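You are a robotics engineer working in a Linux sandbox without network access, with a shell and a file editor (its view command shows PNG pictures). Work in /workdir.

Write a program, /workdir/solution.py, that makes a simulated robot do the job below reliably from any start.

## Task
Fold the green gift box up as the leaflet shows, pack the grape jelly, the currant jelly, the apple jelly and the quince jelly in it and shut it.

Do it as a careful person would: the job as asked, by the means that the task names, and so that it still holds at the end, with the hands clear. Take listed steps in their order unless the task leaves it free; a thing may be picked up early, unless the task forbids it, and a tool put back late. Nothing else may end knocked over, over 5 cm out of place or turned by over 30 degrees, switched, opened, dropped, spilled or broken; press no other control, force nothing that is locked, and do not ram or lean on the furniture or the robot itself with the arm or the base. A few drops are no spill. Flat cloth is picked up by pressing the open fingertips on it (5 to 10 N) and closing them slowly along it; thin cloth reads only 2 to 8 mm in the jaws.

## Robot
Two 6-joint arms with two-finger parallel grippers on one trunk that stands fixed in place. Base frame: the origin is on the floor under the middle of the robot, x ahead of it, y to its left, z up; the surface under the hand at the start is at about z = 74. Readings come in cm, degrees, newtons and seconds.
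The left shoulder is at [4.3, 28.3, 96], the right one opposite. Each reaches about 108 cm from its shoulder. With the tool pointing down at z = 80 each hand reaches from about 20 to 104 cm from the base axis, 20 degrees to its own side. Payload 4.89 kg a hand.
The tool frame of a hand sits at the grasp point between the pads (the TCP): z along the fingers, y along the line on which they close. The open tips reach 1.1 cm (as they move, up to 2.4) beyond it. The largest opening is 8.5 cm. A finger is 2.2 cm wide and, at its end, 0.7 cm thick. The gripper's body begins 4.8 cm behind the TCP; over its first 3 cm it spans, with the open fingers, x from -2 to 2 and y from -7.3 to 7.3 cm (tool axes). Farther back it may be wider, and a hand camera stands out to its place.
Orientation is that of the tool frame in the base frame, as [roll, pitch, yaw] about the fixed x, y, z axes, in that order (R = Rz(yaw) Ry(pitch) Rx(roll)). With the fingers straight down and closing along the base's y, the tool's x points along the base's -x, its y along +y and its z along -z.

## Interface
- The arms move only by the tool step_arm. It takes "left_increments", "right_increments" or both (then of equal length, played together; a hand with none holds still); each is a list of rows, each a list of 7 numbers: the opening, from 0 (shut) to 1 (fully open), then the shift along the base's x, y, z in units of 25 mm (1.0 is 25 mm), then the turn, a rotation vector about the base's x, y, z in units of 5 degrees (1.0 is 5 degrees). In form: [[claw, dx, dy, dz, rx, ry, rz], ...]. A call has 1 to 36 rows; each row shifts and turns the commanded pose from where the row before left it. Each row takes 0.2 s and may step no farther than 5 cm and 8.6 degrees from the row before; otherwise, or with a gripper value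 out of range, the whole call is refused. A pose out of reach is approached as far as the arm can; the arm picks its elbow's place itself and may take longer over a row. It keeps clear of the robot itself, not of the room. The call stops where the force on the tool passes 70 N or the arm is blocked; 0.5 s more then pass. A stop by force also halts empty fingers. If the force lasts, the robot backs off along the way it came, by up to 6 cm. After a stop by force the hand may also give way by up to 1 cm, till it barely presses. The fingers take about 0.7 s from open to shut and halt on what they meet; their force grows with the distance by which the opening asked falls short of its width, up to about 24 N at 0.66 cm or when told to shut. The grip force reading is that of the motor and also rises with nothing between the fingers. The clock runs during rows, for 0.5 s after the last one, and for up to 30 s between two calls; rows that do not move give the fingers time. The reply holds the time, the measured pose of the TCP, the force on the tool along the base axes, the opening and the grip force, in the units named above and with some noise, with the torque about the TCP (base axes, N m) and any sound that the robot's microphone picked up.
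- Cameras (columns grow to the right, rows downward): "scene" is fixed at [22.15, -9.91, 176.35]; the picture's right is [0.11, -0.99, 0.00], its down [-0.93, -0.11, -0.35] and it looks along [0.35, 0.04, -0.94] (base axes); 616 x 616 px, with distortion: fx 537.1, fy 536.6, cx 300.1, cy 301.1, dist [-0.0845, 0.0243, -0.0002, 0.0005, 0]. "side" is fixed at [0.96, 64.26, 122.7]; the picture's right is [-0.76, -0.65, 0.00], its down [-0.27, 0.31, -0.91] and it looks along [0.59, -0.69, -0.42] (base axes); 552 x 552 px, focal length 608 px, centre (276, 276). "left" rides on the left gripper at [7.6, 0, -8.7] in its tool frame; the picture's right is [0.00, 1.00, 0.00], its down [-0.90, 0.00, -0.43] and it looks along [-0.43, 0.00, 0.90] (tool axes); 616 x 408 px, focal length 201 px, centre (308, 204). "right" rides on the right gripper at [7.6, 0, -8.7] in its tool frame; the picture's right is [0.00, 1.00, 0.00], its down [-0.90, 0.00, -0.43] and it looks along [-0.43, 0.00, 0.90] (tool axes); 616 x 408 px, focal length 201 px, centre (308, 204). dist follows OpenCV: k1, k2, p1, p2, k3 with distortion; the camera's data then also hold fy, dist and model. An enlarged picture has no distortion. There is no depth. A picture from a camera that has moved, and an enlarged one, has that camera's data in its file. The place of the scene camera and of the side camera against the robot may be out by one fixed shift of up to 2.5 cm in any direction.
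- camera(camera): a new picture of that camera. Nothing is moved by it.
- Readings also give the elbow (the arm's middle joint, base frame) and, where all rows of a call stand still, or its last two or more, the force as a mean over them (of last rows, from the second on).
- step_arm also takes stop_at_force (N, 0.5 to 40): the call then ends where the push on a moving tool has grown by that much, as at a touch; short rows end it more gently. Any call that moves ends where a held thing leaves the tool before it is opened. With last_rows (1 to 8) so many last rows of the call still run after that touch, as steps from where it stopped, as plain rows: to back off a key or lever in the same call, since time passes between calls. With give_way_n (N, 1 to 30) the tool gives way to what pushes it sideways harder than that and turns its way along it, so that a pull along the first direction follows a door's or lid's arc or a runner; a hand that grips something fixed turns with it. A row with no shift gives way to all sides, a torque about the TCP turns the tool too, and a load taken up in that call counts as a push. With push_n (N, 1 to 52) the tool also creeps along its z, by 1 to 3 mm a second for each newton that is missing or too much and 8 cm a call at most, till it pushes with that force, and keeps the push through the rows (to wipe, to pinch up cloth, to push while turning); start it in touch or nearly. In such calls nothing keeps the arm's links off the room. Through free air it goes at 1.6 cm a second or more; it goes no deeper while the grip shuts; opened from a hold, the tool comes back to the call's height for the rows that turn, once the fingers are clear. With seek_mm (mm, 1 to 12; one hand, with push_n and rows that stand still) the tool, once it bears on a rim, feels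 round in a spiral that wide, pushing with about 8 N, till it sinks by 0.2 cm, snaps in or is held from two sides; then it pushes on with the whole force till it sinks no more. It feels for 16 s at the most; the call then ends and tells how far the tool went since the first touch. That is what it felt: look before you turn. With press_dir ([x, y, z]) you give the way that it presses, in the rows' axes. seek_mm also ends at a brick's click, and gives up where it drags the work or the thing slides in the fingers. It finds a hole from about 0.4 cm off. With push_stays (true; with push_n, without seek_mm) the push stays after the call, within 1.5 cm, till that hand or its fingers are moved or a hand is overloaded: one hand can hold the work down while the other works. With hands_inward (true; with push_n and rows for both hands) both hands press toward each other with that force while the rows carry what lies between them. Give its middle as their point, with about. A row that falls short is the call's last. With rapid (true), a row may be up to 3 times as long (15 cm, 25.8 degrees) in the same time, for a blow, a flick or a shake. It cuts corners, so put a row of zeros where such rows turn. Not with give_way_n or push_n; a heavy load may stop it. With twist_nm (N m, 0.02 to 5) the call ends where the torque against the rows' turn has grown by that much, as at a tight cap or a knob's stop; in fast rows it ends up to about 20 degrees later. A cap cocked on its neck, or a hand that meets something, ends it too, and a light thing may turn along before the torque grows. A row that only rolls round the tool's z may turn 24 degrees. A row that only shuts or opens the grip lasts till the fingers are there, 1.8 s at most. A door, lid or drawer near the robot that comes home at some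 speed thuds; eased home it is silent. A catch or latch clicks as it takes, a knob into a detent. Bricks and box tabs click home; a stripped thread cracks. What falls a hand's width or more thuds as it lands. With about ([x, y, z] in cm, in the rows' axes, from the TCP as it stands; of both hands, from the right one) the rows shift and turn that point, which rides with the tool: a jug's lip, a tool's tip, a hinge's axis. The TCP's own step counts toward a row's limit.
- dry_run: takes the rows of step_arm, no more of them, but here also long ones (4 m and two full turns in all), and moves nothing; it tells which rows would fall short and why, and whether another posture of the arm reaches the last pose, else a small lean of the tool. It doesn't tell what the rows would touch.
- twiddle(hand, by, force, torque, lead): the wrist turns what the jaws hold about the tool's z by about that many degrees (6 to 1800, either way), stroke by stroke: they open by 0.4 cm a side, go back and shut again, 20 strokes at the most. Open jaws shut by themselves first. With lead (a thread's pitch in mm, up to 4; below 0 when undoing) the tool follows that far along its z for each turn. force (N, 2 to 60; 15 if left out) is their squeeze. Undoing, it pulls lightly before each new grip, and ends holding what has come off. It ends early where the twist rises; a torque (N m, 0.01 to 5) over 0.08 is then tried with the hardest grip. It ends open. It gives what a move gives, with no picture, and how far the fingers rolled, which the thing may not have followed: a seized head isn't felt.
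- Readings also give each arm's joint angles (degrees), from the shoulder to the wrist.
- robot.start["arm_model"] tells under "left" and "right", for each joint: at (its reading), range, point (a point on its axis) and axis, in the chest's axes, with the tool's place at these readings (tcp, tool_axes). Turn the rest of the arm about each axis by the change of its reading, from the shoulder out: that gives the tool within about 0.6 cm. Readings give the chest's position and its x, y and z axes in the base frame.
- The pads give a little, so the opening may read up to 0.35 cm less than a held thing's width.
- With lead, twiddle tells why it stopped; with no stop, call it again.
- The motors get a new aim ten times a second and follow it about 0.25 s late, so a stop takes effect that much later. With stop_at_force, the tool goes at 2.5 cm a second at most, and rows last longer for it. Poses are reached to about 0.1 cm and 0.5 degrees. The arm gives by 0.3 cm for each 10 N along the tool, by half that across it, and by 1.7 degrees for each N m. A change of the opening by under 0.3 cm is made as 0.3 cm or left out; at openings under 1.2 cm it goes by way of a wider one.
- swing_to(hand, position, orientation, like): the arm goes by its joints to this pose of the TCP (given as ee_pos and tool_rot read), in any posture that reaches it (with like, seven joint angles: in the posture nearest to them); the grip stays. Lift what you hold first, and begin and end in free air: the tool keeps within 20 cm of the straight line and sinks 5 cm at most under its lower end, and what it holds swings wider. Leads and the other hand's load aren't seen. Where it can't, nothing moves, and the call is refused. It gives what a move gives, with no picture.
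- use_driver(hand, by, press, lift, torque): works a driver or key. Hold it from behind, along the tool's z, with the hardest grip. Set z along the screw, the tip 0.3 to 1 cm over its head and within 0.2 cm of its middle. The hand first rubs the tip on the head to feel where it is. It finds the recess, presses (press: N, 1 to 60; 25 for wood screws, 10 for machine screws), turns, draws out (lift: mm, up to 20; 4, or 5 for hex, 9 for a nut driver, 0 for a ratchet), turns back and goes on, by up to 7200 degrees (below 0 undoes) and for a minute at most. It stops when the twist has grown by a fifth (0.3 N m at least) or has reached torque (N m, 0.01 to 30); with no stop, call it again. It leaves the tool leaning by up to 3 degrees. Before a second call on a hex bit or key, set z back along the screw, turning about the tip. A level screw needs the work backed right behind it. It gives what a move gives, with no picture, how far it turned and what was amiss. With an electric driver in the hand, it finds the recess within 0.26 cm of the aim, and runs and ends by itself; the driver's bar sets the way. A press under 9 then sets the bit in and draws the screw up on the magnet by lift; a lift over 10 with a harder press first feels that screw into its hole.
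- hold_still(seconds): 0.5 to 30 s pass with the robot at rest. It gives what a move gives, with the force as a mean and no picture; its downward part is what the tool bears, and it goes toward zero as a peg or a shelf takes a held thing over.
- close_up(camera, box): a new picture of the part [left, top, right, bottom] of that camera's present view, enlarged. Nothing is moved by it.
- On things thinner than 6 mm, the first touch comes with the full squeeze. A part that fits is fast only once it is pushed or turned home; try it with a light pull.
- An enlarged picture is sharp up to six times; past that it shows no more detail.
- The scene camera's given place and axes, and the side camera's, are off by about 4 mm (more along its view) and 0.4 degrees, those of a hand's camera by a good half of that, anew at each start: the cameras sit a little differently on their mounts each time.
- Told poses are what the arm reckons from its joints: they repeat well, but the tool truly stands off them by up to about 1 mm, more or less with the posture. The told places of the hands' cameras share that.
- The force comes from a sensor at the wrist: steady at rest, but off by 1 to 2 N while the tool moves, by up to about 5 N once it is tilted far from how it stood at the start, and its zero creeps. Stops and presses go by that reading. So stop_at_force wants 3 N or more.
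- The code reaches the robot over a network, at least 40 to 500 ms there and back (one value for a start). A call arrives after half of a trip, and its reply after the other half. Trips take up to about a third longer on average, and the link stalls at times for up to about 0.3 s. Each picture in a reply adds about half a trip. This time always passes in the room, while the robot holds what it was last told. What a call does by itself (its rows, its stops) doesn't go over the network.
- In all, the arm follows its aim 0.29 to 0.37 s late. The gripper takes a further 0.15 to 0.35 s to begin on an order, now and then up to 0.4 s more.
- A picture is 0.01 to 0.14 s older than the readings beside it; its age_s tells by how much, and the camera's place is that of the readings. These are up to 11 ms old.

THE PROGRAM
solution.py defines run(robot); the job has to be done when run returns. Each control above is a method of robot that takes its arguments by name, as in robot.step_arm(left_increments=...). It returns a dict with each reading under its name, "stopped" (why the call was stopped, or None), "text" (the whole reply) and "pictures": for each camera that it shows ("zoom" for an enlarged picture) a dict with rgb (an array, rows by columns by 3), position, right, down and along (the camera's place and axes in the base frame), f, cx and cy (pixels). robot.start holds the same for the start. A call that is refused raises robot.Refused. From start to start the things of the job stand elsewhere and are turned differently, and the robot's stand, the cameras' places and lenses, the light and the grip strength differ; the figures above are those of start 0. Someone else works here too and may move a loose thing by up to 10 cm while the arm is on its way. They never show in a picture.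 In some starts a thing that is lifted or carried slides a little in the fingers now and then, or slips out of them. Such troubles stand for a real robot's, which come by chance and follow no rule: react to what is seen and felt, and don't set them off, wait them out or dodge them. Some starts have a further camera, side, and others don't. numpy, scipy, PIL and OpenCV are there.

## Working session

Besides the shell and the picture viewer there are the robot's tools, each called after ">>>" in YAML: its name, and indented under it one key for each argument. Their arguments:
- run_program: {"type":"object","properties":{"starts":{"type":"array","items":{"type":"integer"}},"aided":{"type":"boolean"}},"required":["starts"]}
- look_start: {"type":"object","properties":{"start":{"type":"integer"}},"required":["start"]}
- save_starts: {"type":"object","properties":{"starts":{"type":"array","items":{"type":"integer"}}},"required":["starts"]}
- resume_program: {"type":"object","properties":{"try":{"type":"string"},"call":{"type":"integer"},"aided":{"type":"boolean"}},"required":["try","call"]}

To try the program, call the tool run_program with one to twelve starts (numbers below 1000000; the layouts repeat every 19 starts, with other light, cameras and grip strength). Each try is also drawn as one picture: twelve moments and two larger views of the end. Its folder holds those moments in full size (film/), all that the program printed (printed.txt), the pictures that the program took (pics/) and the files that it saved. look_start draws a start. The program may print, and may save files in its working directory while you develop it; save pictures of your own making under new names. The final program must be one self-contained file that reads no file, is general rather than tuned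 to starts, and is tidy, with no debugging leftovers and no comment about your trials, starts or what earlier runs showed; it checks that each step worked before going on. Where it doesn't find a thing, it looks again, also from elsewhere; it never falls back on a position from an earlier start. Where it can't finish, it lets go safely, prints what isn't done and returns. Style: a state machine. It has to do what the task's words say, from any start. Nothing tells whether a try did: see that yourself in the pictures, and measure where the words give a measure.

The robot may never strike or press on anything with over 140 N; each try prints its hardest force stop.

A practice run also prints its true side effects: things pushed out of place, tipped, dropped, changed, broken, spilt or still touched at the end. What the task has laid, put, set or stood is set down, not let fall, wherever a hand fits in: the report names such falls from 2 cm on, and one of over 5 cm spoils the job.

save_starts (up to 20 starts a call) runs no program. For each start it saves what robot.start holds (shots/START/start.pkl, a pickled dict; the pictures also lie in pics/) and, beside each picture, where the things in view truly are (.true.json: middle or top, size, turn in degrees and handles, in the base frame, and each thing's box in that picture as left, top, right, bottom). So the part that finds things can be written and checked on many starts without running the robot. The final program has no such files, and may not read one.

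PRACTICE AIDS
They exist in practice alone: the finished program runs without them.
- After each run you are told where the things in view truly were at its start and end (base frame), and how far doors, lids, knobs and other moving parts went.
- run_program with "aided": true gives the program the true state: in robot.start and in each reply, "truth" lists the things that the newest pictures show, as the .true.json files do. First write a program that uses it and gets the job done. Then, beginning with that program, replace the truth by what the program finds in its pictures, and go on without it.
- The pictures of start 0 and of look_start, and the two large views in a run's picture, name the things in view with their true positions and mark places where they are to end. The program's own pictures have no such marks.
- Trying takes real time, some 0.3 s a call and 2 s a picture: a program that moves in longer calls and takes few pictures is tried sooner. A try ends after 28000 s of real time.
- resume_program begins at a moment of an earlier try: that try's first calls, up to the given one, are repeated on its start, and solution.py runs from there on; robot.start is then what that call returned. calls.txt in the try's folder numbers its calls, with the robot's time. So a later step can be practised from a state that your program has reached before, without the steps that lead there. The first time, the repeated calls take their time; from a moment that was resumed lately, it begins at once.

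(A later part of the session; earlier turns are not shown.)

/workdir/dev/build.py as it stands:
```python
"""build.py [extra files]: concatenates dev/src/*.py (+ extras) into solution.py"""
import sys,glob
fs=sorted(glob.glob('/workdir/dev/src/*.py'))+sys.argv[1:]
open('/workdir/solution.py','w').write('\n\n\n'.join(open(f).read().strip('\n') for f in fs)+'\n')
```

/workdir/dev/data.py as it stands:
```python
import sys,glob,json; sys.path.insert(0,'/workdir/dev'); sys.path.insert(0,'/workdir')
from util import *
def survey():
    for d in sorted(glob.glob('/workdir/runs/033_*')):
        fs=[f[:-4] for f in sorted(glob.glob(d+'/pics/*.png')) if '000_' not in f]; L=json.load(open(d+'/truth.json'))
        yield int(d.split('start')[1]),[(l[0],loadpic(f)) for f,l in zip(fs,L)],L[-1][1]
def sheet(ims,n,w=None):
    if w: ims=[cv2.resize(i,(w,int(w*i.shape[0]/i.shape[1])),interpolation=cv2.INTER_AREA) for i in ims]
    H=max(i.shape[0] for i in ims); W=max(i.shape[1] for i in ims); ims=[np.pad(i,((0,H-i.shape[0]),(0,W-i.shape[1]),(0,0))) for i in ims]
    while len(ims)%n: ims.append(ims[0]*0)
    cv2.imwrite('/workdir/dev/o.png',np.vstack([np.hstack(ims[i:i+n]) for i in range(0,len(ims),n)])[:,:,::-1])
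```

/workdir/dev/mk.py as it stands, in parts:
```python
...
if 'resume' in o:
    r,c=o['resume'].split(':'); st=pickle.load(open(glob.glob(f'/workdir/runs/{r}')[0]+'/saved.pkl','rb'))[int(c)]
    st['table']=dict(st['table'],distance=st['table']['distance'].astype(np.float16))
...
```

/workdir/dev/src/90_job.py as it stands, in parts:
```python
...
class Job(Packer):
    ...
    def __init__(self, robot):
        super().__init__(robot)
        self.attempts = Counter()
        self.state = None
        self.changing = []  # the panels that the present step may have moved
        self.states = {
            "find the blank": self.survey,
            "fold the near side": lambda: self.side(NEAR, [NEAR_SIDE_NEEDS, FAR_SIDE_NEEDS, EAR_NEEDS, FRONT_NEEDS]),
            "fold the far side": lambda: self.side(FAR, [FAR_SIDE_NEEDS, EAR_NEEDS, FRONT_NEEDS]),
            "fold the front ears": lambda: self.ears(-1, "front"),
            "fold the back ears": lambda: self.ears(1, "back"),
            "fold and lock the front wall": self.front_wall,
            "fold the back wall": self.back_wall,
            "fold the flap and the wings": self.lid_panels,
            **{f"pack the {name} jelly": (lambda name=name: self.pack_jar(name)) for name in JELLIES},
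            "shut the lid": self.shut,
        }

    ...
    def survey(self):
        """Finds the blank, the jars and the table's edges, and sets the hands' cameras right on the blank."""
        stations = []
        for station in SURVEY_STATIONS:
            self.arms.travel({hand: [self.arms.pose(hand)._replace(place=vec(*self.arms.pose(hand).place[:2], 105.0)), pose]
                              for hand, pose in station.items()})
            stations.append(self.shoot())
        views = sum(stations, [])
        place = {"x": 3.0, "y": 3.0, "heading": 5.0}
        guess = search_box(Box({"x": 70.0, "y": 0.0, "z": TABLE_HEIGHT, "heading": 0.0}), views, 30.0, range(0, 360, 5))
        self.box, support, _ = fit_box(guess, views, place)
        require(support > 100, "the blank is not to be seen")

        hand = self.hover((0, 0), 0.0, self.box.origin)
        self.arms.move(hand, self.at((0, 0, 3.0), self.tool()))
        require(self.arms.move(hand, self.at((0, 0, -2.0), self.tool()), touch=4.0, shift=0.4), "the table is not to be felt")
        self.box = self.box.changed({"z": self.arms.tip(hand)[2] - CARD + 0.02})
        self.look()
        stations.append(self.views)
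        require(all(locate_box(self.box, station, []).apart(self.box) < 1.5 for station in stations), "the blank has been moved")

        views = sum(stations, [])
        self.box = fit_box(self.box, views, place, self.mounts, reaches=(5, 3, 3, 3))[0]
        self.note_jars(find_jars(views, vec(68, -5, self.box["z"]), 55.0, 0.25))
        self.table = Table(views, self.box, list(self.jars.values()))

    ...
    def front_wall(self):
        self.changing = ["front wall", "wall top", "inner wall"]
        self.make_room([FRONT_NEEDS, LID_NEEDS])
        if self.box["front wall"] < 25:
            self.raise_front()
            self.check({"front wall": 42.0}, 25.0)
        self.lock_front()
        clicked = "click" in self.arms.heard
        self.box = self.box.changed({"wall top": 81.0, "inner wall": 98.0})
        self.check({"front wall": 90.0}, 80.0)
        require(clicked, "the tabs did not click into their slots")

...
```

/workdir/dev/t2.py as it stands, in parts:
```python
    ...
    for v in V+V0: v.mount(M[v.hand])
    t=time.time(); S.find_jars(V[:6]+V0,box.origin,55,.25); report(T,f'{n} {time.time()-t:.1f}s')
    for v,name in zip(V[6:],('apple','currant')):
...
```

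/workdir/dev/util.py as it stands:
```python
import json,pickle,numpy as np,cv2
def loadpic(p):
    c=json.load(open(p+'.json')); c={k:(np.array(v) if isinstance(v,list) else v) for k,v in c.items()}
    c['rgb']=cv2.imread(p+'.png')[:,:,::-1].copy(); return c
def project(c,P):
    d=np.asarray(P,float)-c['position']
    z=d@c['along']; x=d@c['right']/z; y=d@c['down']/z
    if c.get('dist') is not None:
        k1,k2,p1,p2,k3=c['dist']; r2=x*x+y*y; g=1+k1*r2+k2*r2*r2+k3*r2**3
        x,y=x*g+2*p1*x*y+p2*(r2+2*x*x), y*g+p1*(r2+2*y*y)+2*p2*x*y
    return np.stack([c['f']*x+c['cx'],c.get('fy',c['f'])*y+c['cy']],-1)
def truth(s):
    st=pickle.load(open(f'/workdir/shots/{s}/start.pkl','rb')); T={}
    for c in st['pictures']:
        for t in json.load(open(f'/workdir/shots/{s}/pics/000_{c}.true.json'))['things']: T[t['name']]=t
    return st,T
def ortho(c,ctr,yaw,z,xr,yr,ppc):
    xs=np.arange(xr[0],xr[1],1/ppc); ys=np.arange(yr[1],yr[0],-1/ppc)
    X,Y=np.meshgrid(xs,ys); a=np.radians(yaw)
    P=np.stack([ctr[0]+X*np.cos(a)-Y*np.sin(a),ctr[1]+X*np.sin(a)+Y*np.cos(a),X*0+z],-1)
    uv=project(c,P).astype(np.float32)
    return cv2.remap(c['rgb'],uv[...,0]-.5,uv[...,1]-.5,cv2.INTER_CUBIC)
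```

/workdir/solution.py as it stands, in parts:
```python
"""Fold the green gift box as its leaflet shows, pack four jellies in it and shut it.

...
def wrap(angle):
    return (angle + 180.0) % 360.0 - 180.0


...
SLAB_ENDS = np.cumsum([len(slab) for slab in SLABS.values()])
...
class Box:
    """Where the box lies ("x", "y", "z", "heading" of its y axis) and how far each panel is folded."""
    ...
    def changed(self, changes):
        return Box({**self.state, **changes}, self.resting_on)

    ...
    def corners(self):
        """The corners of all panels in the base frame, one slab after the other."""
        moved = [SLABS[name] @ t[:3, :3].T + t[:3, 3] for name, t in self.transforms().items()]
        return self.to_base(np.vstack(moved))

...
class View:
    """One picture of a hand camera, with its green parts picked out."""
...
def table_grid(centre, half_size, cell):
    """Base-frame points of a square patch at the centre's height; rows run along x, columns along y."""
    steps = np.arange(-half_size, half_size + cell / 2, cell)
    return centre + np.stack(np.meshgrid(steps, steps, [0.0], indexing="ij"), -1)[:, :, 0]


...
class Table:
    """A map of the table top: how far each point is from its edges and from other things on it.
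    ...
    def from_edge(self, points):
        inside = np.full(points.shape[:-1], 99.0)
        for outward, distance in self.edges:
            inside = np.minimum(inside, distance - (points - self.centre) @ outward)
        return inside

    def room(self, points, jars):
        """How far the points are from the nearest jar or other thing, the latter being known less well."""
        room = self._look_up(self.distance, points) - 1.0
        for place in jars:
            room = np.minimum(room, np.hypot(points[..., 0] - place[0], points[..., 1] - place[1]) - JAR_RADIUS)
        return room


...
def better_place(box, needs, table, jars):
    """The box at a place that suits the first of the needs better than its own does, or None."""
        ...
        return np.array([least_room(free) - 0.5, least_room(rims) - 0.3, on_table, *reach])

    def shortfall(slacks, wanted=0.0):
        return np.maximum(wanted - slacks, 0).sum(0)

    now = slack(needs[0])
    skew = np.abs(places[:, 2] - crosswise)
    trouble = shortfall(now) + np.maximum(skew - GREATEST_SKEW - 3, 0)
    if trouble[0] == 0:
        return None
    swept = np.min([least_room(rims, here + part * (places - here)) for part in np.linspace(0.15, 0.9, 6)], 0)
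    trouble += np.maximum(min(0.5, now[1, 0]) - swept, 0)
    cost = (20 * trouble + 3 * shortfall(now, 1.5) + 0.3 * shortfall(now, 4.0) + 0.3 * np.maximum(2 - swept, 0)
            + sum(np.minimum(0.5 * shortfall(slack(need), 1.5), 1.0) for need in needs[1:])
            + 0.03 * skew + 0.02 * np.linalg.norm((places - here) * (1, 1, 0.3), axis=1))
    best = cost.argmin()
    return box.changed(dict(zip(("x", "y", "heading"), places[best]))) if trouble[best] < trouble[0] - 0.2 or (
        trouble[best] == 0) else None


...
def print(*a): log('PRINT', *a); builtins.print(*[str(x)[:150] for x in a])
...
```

```bash
cd /workdir/dev && sed -i 's/self.arms.tip(hand)\[2\] - CARD + 0.02/self.arms.tip(hand)[2] - CARD/' src/90_job.py && python build.py && cat > t7.py <<'EOF'
from data import *
import solution as S, time, pickle
def scenes():
    for d in sorted(glob.glob('/workdir/runs/03[4-9]_*')):
        try: st=list(pickle.load(open(d+'/saved.pkl','rb')).values())[0]
        except Exception: continue
        if 'near side' not in st['state']: continue
        tb=S.Table.__new__(S.Table); tb.__dict__=st['table']; yield int(d.split('start')[1]),S.Box(st['box']),tb,list(st['jars'].values())
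    for n,P,T in survey():
        V=[S.View(h,c) for h,c in P[:6]]; b=T['green gift box']; box=S.Box(dict(x=b['centre'][0],y=b['centre'][1],z=74,heading=S.wrap(b['yaw']+90)))
        J=[np.array([*T[k+' jelly']['centre'][:2],74]) for k in S.JELLIES]; yield n,box,S.Table(V,box,J),J
def draw(tb,boxes,J,n):
    g=S.table_grid(np.array([70,-6,74.]),52,.3)[55:-55]
    im=np.zeros(g.shape[:2]+(3,),np.uint8); im[tb.from_edge(g)>0]=(190,180,150); im[tb.room(g,[])<-1]=(200,60,60)
    px=lambda p:np.round((p[...,:2]-g[0,0,:2])/.3).astype(np.int32)[...,::-1]
    for k,(box,col) in enumerate(boxes):
        for s in np.split(box.corners(),S.SLAB_ENDS[:-1]):
            if k==0: cv2.fillConvexPoly(im,cv2.convexHull(px(s)),(140,170,130))
            else: cv2.polylines(im,[cv2.convexHull(px(s))],True,col)
    for p in J: cv2.circle(im,tuple(px(p).tolist()),7,(250,200,0),-1)
    im=im[::-1,::-1].copy(); cv2.putText(im,str(n),(3,18),0,.6,(255,255,0),2); return im
ims=[]; seen=set()
N,F,E,FR,L=S.NEAR_SIDE_NEEDS,S.FAR_SIDE_NEEDS,S.EAR_NEEDS,S.FRONT_NEEDS,S.LID_NEEDS
for n,box,tb,J in scenes():
    if n%19 in seen: continue
    seen.add(n%19); boxes=[(box,0)]; txt=f'{n%19}:'; t=time.time()
    for tag,needs,after,col in (('N',[N,F,E,FR],{'near side':92},(0,0,255)),('F',[F,E,FR],{'far side':92},(0,255,255)),('E',[E,FR],{f'{a} {b} ear':90 for a in('near','far') for b in('front','back')},(255,0,255)),('FR',[FR,L],{'front wall':90,'wall top':81,'inner wall':98},(255,255,255)),('L',[L],{},(0,0,0))):
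        g=S.better_place(box,needs,tb,J)
        if g: box=g; boxes.append((box,col)); txt+=f" {tag}({box['x']:.0f},{box['y']:.0f},{box['heading']:.0f})"
        if getattr(S,'TR',0)>0: txt+=f' !!{tag} {S.TR:.1f}'
        box=box.changed(after)
    print(txt,f'{time.time()-t:.1f}s'); ims.append(draw(tb,boxes,J,n%19))
sheet(ims,4)
EOF
sed -i 's/^    if trouble\[0\] == 0:/    global TR; TR = 0\n&/; s/^    best = cost.argmin()/&; TR = trouble[best]/' ../solution.py; python t7.py
```

```text
2: F(70,3,-85) FR(71,-2,-105) L(79,6,-105) 3.3s
3: F(60,4,-90) L(68,10,-90) 2.4s
4: E(66,-24,110) !!E 0.1 L(68,-20,85) 2.1s
7: F(70,-3,-70) 1.9s
10: N(73,-2,-90) F(66,-8,-70) 3.2s
11: N(71,3,-90) L(69,10,-85) 2.7s
13: F(69,9,-90) L(74,14,-90) 2.3s
15: N(67,-10,85) L(68,-15,95) 2.6s
16: N(73,2,-95) F(68,2,-70) 3.3s
17: N(64,-6,110) L(66,-8,90) 2.6s
0: N(61,4,-90) L(60,12,-85) 2.7s
1: N(76,-14,90) E(71,-12,105) L(69,-9,75) 3.2s
5: F(60,-4,-90) L(60,2,-80) 2.3s
6: N(65,8,-110) L(69,16,-105) 2.6s
8: F(63,9,-90) L(65,9,-80) 2.3s
12: N(80,-6,110) F(74,-12,90) E(73,-4,95) L(78,-10,95) !!L 1.5 4.4s
14: N(69,10,-70) E(68,12,-90) 3.0s
18: N(72,-21,100) E(67,-15,105) L(73,-15,105) 3.4s
```

View /workdir/dev/o.png

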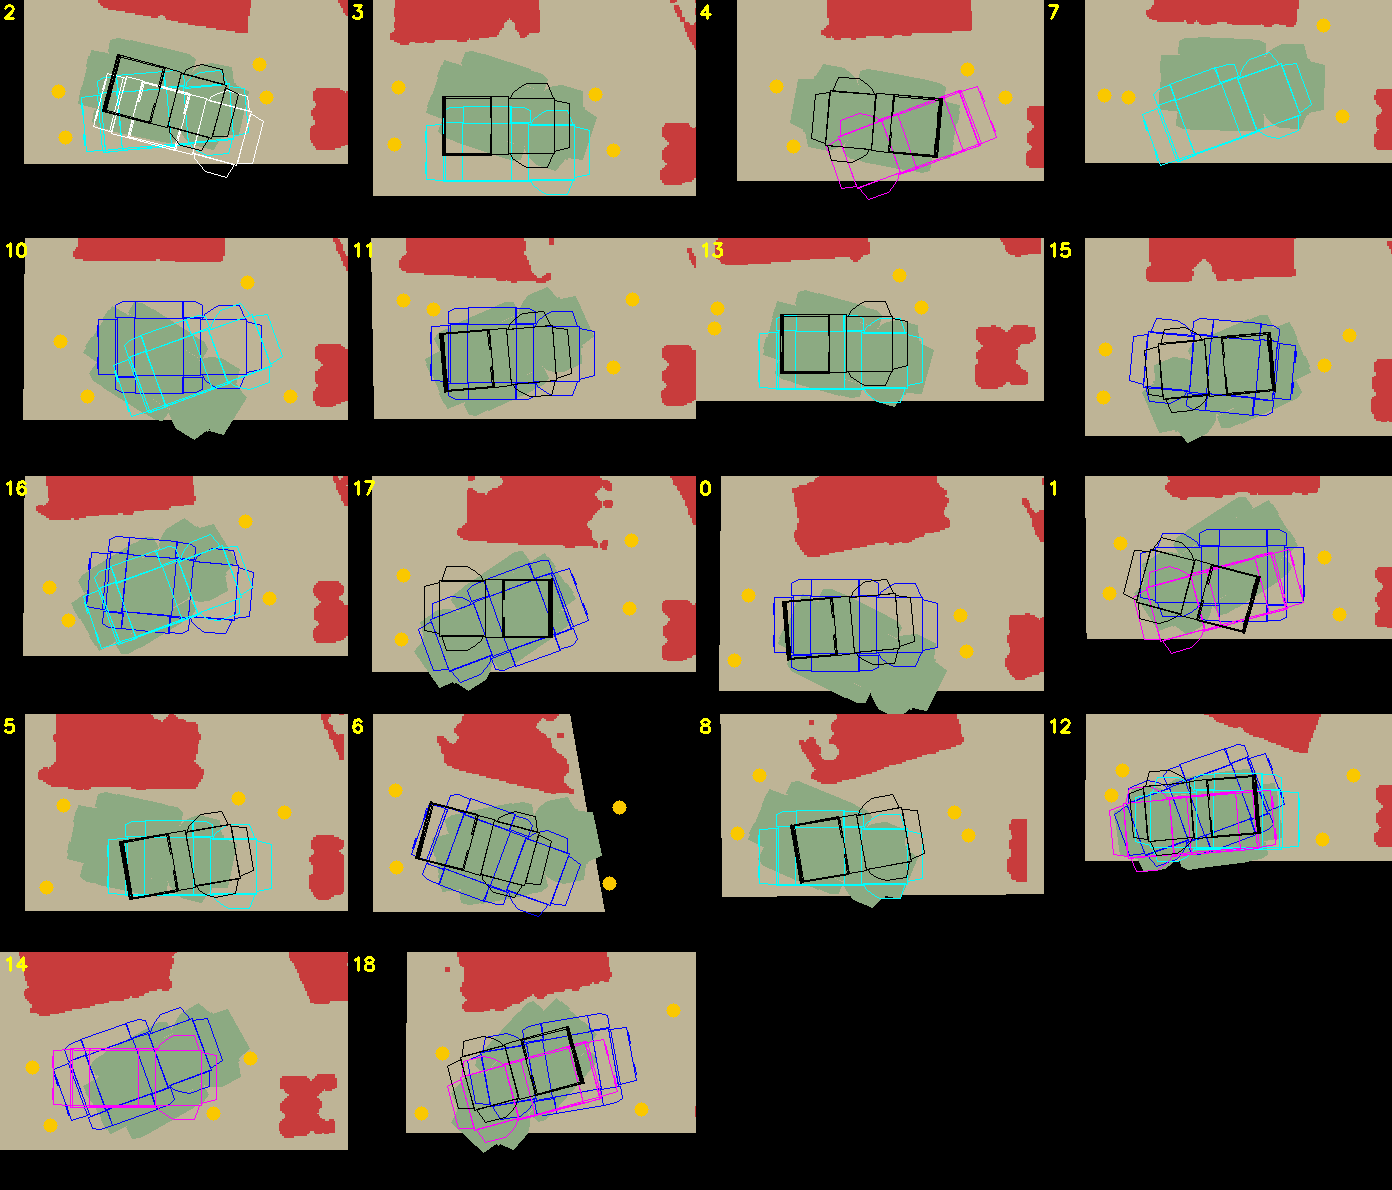

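```bash
cd /workdir && ls && ls dev dev/src && wc -l dev/src/*.py
```

```text
all.png
dev
log.txt
pics
runs
shots
solution.py
start0
dev:
build.py
data.py
debug.py
e1.py
e10.py
e11.py
e12.py
e13.py
e14.py
e15.py
e16.py
e17.py
e18.py
e19.py
e2.py
e20.py
e21.py
e22.py
e3.py
e4.py
e5.py
e6.py
e7.py
e8.py
e9.py
grid_show.py
kin.py
last.sh
lib.py
lib_aided.py
logs.sh
mk.py
mock.py
mock2.py
mosaic.py
o.png
sheet.py
src
t1.py
t2.py
t3.py
t4.py
t5.py
t6.py
t7.py
tab.py
util.py
x1.py

dev/src:
10_head.py
20_arms.py
30_box.py
40_vision.py
45_jars.py
50_table.py
55_plan.py
60_bench.py
70_folds.py
80_pack.py
90_job.py
   45 dev/src/10_head.py
  123 dev/src/20_arms.py
  113 dev/src/30_box.py
  193 dev/src/40_vision.py
   67 dev/src/45_jars.py
   86 dev/src/50_table.py
   59 dev/src/55_plan.py
  183 dev/src/60_bench.py
  285 dev/src/70_folds.py
  152 dev/src/80_pack.py
  176 dev/src/90_job.py
 1482 total
```

```bash
cd /workdir && cat dev/src/10_head.py dev/src/20_arms.py dev/src/30_box.py
```

```text
"""Fold the green gift box as its leaflet shows, pack four jellies in it and shut it.

Lengths are in cm, angles in degrees, forces in N.  Points of the box are given in the box frame:
its origin is on the table under the middle of the box's floor, y runs toward the lid, x toward
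the robot (mirrored where need be, the blank being symmetric) and z up.
"""
from collections import Counter, namedtuple

import cv2
import numpy as np
from scipy import ndimage
from scipy.spatial.transform import Rotation

HANDS = ("left", "right")
UP = np.array([0.0, 0.0, 1.0])
Pose = namedtuple("Pose", "place axes grip")


class Setback(Exception):
    """A step did not work out; the job looks again and goes on from what it sees."""


def other_hand(hand):
    return HANDS[1 - HANDS.index(hand)]


def vec(*values):
    return np.array(values, float)


def cos_sin(angle):
    return np.cos(np.radians(angle)), np.sin(np.radians(angle))


def turn(axis, angle):
    axis = np.asarray(axis, float)
    return Rotation.from_rotvec(axis / np.linalg.norm(axis) * np.radians(angle)).as_matrix()


def turn_between(start, end):
    return Rotation.from_matrix(end @ start.T).as_rotvec(degrees=True)


def wrap(angle):
    return (angle + 180.0) % 360.0 - 180.0
# ---------------------------------------------------------------------------------------- arms

FULL_OPENING = 8.53
ROW_SHIFT, ROW_TURN, ROWS_PER_CALL, ROW_TIME = 4.9, 8.5, 36, 0.2


def finger_reach(grip):
    """How far the fingertips stand out beyond the TCP at this opening."""
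    shut = 1.0 - grip
    return np.sqrt(5.715 ** 2 - (3.76 - 4.25 * shut) ** 2) - 3.2 - 0.09 * shut


def pointing_down(camera_side):
    """Tool axes with the fingers down and the camera toward this heading."""
    return turn(UP, camera_side) @ np.diag([1.0, -1.0, -1.0])


def spare_reach(hand, wrist):
    """How much farther from its shoulder this hand's wrist could go."""
    return 92.0 - np.linalg.norm(wrist - vec(6, 42 if hand == "left" else -42, 96), axis=-1)


def wrist_of(pose):
    return pose.place - 24.2 * pose.axes[:, 2]


def between(start, end, part):
    swing = Rotation.from_rotvec(turn_between(start.axes, end.axes) * part, degrees=True)
    return Pose(start.place + (end.place - start.place) * part, swing.as_matrix() @ start.axes, end.grip)


def rows_needed(start, end, shift, swing):
    return max(1, int(np.ceil(np.linalg.norm(end.place - start.place) / shift - 1e-6)),
               int(np.ceil(np.linalg.norm(turn_between(start.axes, end.axes)) / swing - 1e-6)))


class Arms:
    """Plays paths of tool poses and keeps the readings."""

    def __init__(self, robot):
        self.robot = robot
        self.reading = dict(robot.start)
        self.aim = {hand: self.pose(hand, min(1.0, self.width(hand) / FULL_OPENING)) for hand in HANDS}
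        self.holding = set()  # hands that keep pressing while the other one moves
        self.loaded = False  # whether a hand carries something that it must not lose
        self.heard = ""

    def pose(self, hand, grip=None):
        axes = Rotation.from_euler("xyz", self.reading[hand + "_tool_rot"], degrees=True).as_matrix()
        return Pose(vec(*self.reading[hand + "_ee_pos"]), axes, self.aim[hand].grip if grip is None else grip)

    def width(self, hand):
        return float(self.reading[hand + "_width"])

    def force(self, hand):
        return vec(*self.reading[hand + "_ft_force"])

    def tip(self, hand):
        pose = self.pose(hand)
        return pose.place + pose.axes[:, 2] * finger_reach(np.clip(self.width(hand) / FULL_OPENING, 0, 1))

    def play(self, paths, shift=3.0, swing=7.0, touch=None):
        """Moves the hands through their poses together.  Tells whether the touch (N) ended the move."""
        count = len(next(iter(paths.values())))
        resting = {hand: [self.aim[hand]] * count for hand in self.holding if hand not in paths}
        way = self._subdivide({**paths, **resting}, shift, swing)
        options = {"stop_at_force": touch} if touch else {}
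        while way:
            rows, done = self._rows(way)
            reply = self.robot.step_arm(**{hand + "_increments": rows[hand] for hand in rows}, **options)
            self.reading.update(reply)
            self.heard += str(reply.get("heard") or "")
            stop = reply["stopped"] or ("out of reach" if "out of reach" in reply["text"] else None)
            for hand in HANDS:
                if stop or hand not in rows:
                    self.aim[hand] = self.pose(hand)
            if stop and "left the tool" in stop and not self.loaded:
                done = max(0, int(stop.split()[3]) - 1)
            elif stop and "as was asked" in stop:
                return True
            elif stop:
                raise Setback("the move was stopped: " + stop)
            way = way[done:]
        return False

    def _subdivide(self, paths, shift, swing):
        way, last = [], {hand: self.aim[hand] for hand in paths}
        for poses in zip(*paths.values()):
            goal = dict(zip(paths, poses))
            count = max(rows_needed(last[hand], goal[hand], shift, swing) for hand in paths)
            way += [{hand: between(last[hand], goal[hand], (k + 1) / count) for hand in paths} for k in range(count)]
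            last = goal
        return way

    def _rows(self, way):
        rows, done = {hand: [] for hand in way[0]}, 0
        for goal in way:
            count = max(rows_needed(self.aim[hand], goal[hand], ROW_SHIFT + 0.05, ROW_TURN + 0.05) for hand in goal)
            if max(map(len, rows.values())) + count > ROWS_PER_CALL:
                break
            for hand, pose in goal.items():
                shift = (pose.place - self.aim[hand].place) / 2.5
                swing = turn_between(self.aim[hand].axes, pose.axes) / 5.0
                rows[hand] += [[float(pose.grip), *(shift / count).tolist(), *(swing / count).tolist()]] * count
                self.aim[hand] = pose
            done += 1
        return rows, done

    def move(self, hand, *poses, **options):
        return self.play({hand: poses}, **options)

    def travel(self, paths):
        """A quick move through free air; shorter paths wait at their ends."""
        self.holding -= set(paths)
        count = max(map(len, paths.values())) + 2
        self.play({hand: [*path, *[path[-1]] * (count - len(path))] for hand, path in paths.items()},
                  ROW_SHIFT, ROW_TURN)
        for hand in paths:
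            self.aim[hand] = self.pose(hand)

    def stay(self, hand, seconds, grip=None):
        pose = self.aim[hand] if grip is None else self.aim[hand]._replace(grip=grip)
        self.move(hand, *[pose] * int(round(seconds / ROW_TIME)))
# ----------------------------------------------------------------------------------- box model

CARD = 0.27
NEAR, FAR = 1, -1
SIDE_NAME = {NEAR: "near", FAR: "far"}

# A panel is hinged to its parent along the line that lies `hinge` cm from the middle of the flat
# blank in the direction `out`; it reaches `length` cm beyond that line.
Panel = namedtuple("Panel", "parent out hinge length outline")


def blank_panels():
    def both_halves(*half):
        return [*half, *[(-x, y) for x, y in reversed(half)]]

    front, back = (0, -1), (0, 1)
    panels = {
        "floor": Panel(None, back, 0, 0, both_halves((8.65, -7.41), (8.65, 7.4))),
        "front wall": Panel("floor", front, 7.41, 5.09, both_halves((8.85, -12.5), (8.85, -7.41))),
        "wall top": Panel("front wall", front, 12.5, 0.69, both_halves((8.35, -13.19), (8.35, -12.5))),
        "inner wall": Panel("wall top", front, 13.19, 5.0, both_halves((8.15, -18.12), (8.35, -13.19))),
        "back wall": Panel("floor", back, 7.4, 5.13, both_halves((8.65, 7.4), (8.65, 12.53))),
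        "lid": Panel("back wall", back, 12.53, 13.79, both_halves((8.3, 12.53), (8.3, 26.32))),
        "flap": Panel("lid", back, 26.32, 4.38, both_halves((7.65, 26.32), (6.6, 30.72))),
    }
    ear = [(9.0, 7.06), (13.6, 7.06), (13.6, 11.0), (12.6, 13.0), (9.0, 13.0)]
    wing = [(8.22, 13.05), (9.7, 13.7), (11.1, 15.35), (12.55, 17.9), (12.55, 24.15), (8.22, 25.75)]
    tab = [(3.1, -18.1), (6.4, -18.1), (6.4, -18.42), (3.1, -18.42)]
    for sign, name in SIDE_NAME.items():
        side = [(sign * x, y) for x, y in ((8.65, -7.2), (13.78, -7.2), (13.78, 7.2), (8.65, 7.2))]
        panels[name + " side"] = Panel("floor", (sign, 0), 8.65, 5.13, side)
        panels[name + " wing"] = Panel("lid", (sign, 0), 8.22, 4.33, [(sign * x, y) for x, y in wing])
        panels[name + " tab"] = Panel("inner wall", front, 18.1, 0.3, [(sign * x, y) for x, y in tab])
        for end, out in (("front", front), ("back", back)):
            outline = [(sign * x, out[1] * y) for x, y in ear]
            panels[f"{name} {end} ear"] = Panel(name + " side", out, 7.06, 5.94, outline)
    return panels


PANELS = blank_panels()
SLABS = {name: np.array([(x, y, z) for z in (0, CARD) for x, y in panel.outline]) for name, panel in PANELS.items()}
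SLAB_ENDS = np.cumsum([len(slab) for slab in SLABS.values()])


def folding(panel, angle):
    """The 4 x 4 transform that folds a panel up about its crease."""
    (x, y), (c, s) = panel.out, cos_sin(angle)
    rotation = np.array([[y * y + c * x * x, (c - 1) * x * y, -s * x],
                         [(c - 1) * x * y, x * x + c * y * y, -s * y],
                         [s * x, s * y, c]])
    pivot = vec(x * panel.hinge, y * panel.hinge, CARD / 2)
    transform = np.eye(4)
    transform[:3, :3], transform[:3, 3] = rotation, pivot - rotation @ pivot
    return transform


class Box:
    """Where the box lies ("x", "y", "z", "heading" of its y axis) and how far each panel is folded."""

    def __init__(self, state, resting_on="floor"):
        self.state = {**dict.fromkeys(PANELS, 0.0), **state}
        self.resting_on = resting_on

    def __getitem__(self, name):
        return self.state[name]

    def changed(self, changes):
        return Box({**self.state, **changes}, self.resting_on)

    @property
    def origin(self):
        return vec(self["x"], self["y"], self["z"])

    @property
    def axes(self):
        c, s = cos_sin(self["heading"])
        mirror = -1.0 if s > 0 else 1.0
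        return np.array([[mirror * s, c, 0], [-mirror * c, s, 0], [0, 0, 1]])

    def apart(self, other):
        """By how much the two places differ, a turn counting with its effect on the floor's corners."""
        return np.linalg.norm(self.origin - other.origin) + 0.2 * abs(wrap(self["heading"] - other["heading"]))

    def to_base(self, points):
        return self.origin + np.asarray(points, float) @ self.axes.T

    def from_base(self, points):
        return (np.asarray(points, float) - self.origin) @ self.axes

    def transforms(self):
        chain = {None: np.eye(4)}
        for name, panel in PANELS.items():
            chain[name] = chain[panel.parent] @ folding(panel, self[name])
        level = np.linalg.inv(chain[self.resting_on])
        return {name: level @ chain[name] for name in PANELS}

    def point(self, name, x, y):
        """Where this point of the flat blank's underside is now, in the box frame."""
        return (self.transforms()[name] @ vec(x, y, 0, 1))[:3]

    def corners(self):
        """The corners of all panels in the base frame, one slab after the other."""
        moved = [SLABS[name] @ t[:3, :3].T + t[:3, 3] for name, t in self.transforms().items()]
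        return self.to_base(np.vstack(moved))

    def rims(self):
        """Points along the edges of all panels, in the box frame."""
        points = []
        for name, panel in PANELS.items():
            corners = [self.point(name, *corner) for corner in panel.outline]
            for start, end in zip(corners, np.roll(corners, -1, 0)):
                points += list(np.linspace(start, end, int(np.linalg.norm(end - start) / 2.5) + 1, endpoint=False))
        return np.array(points)
```

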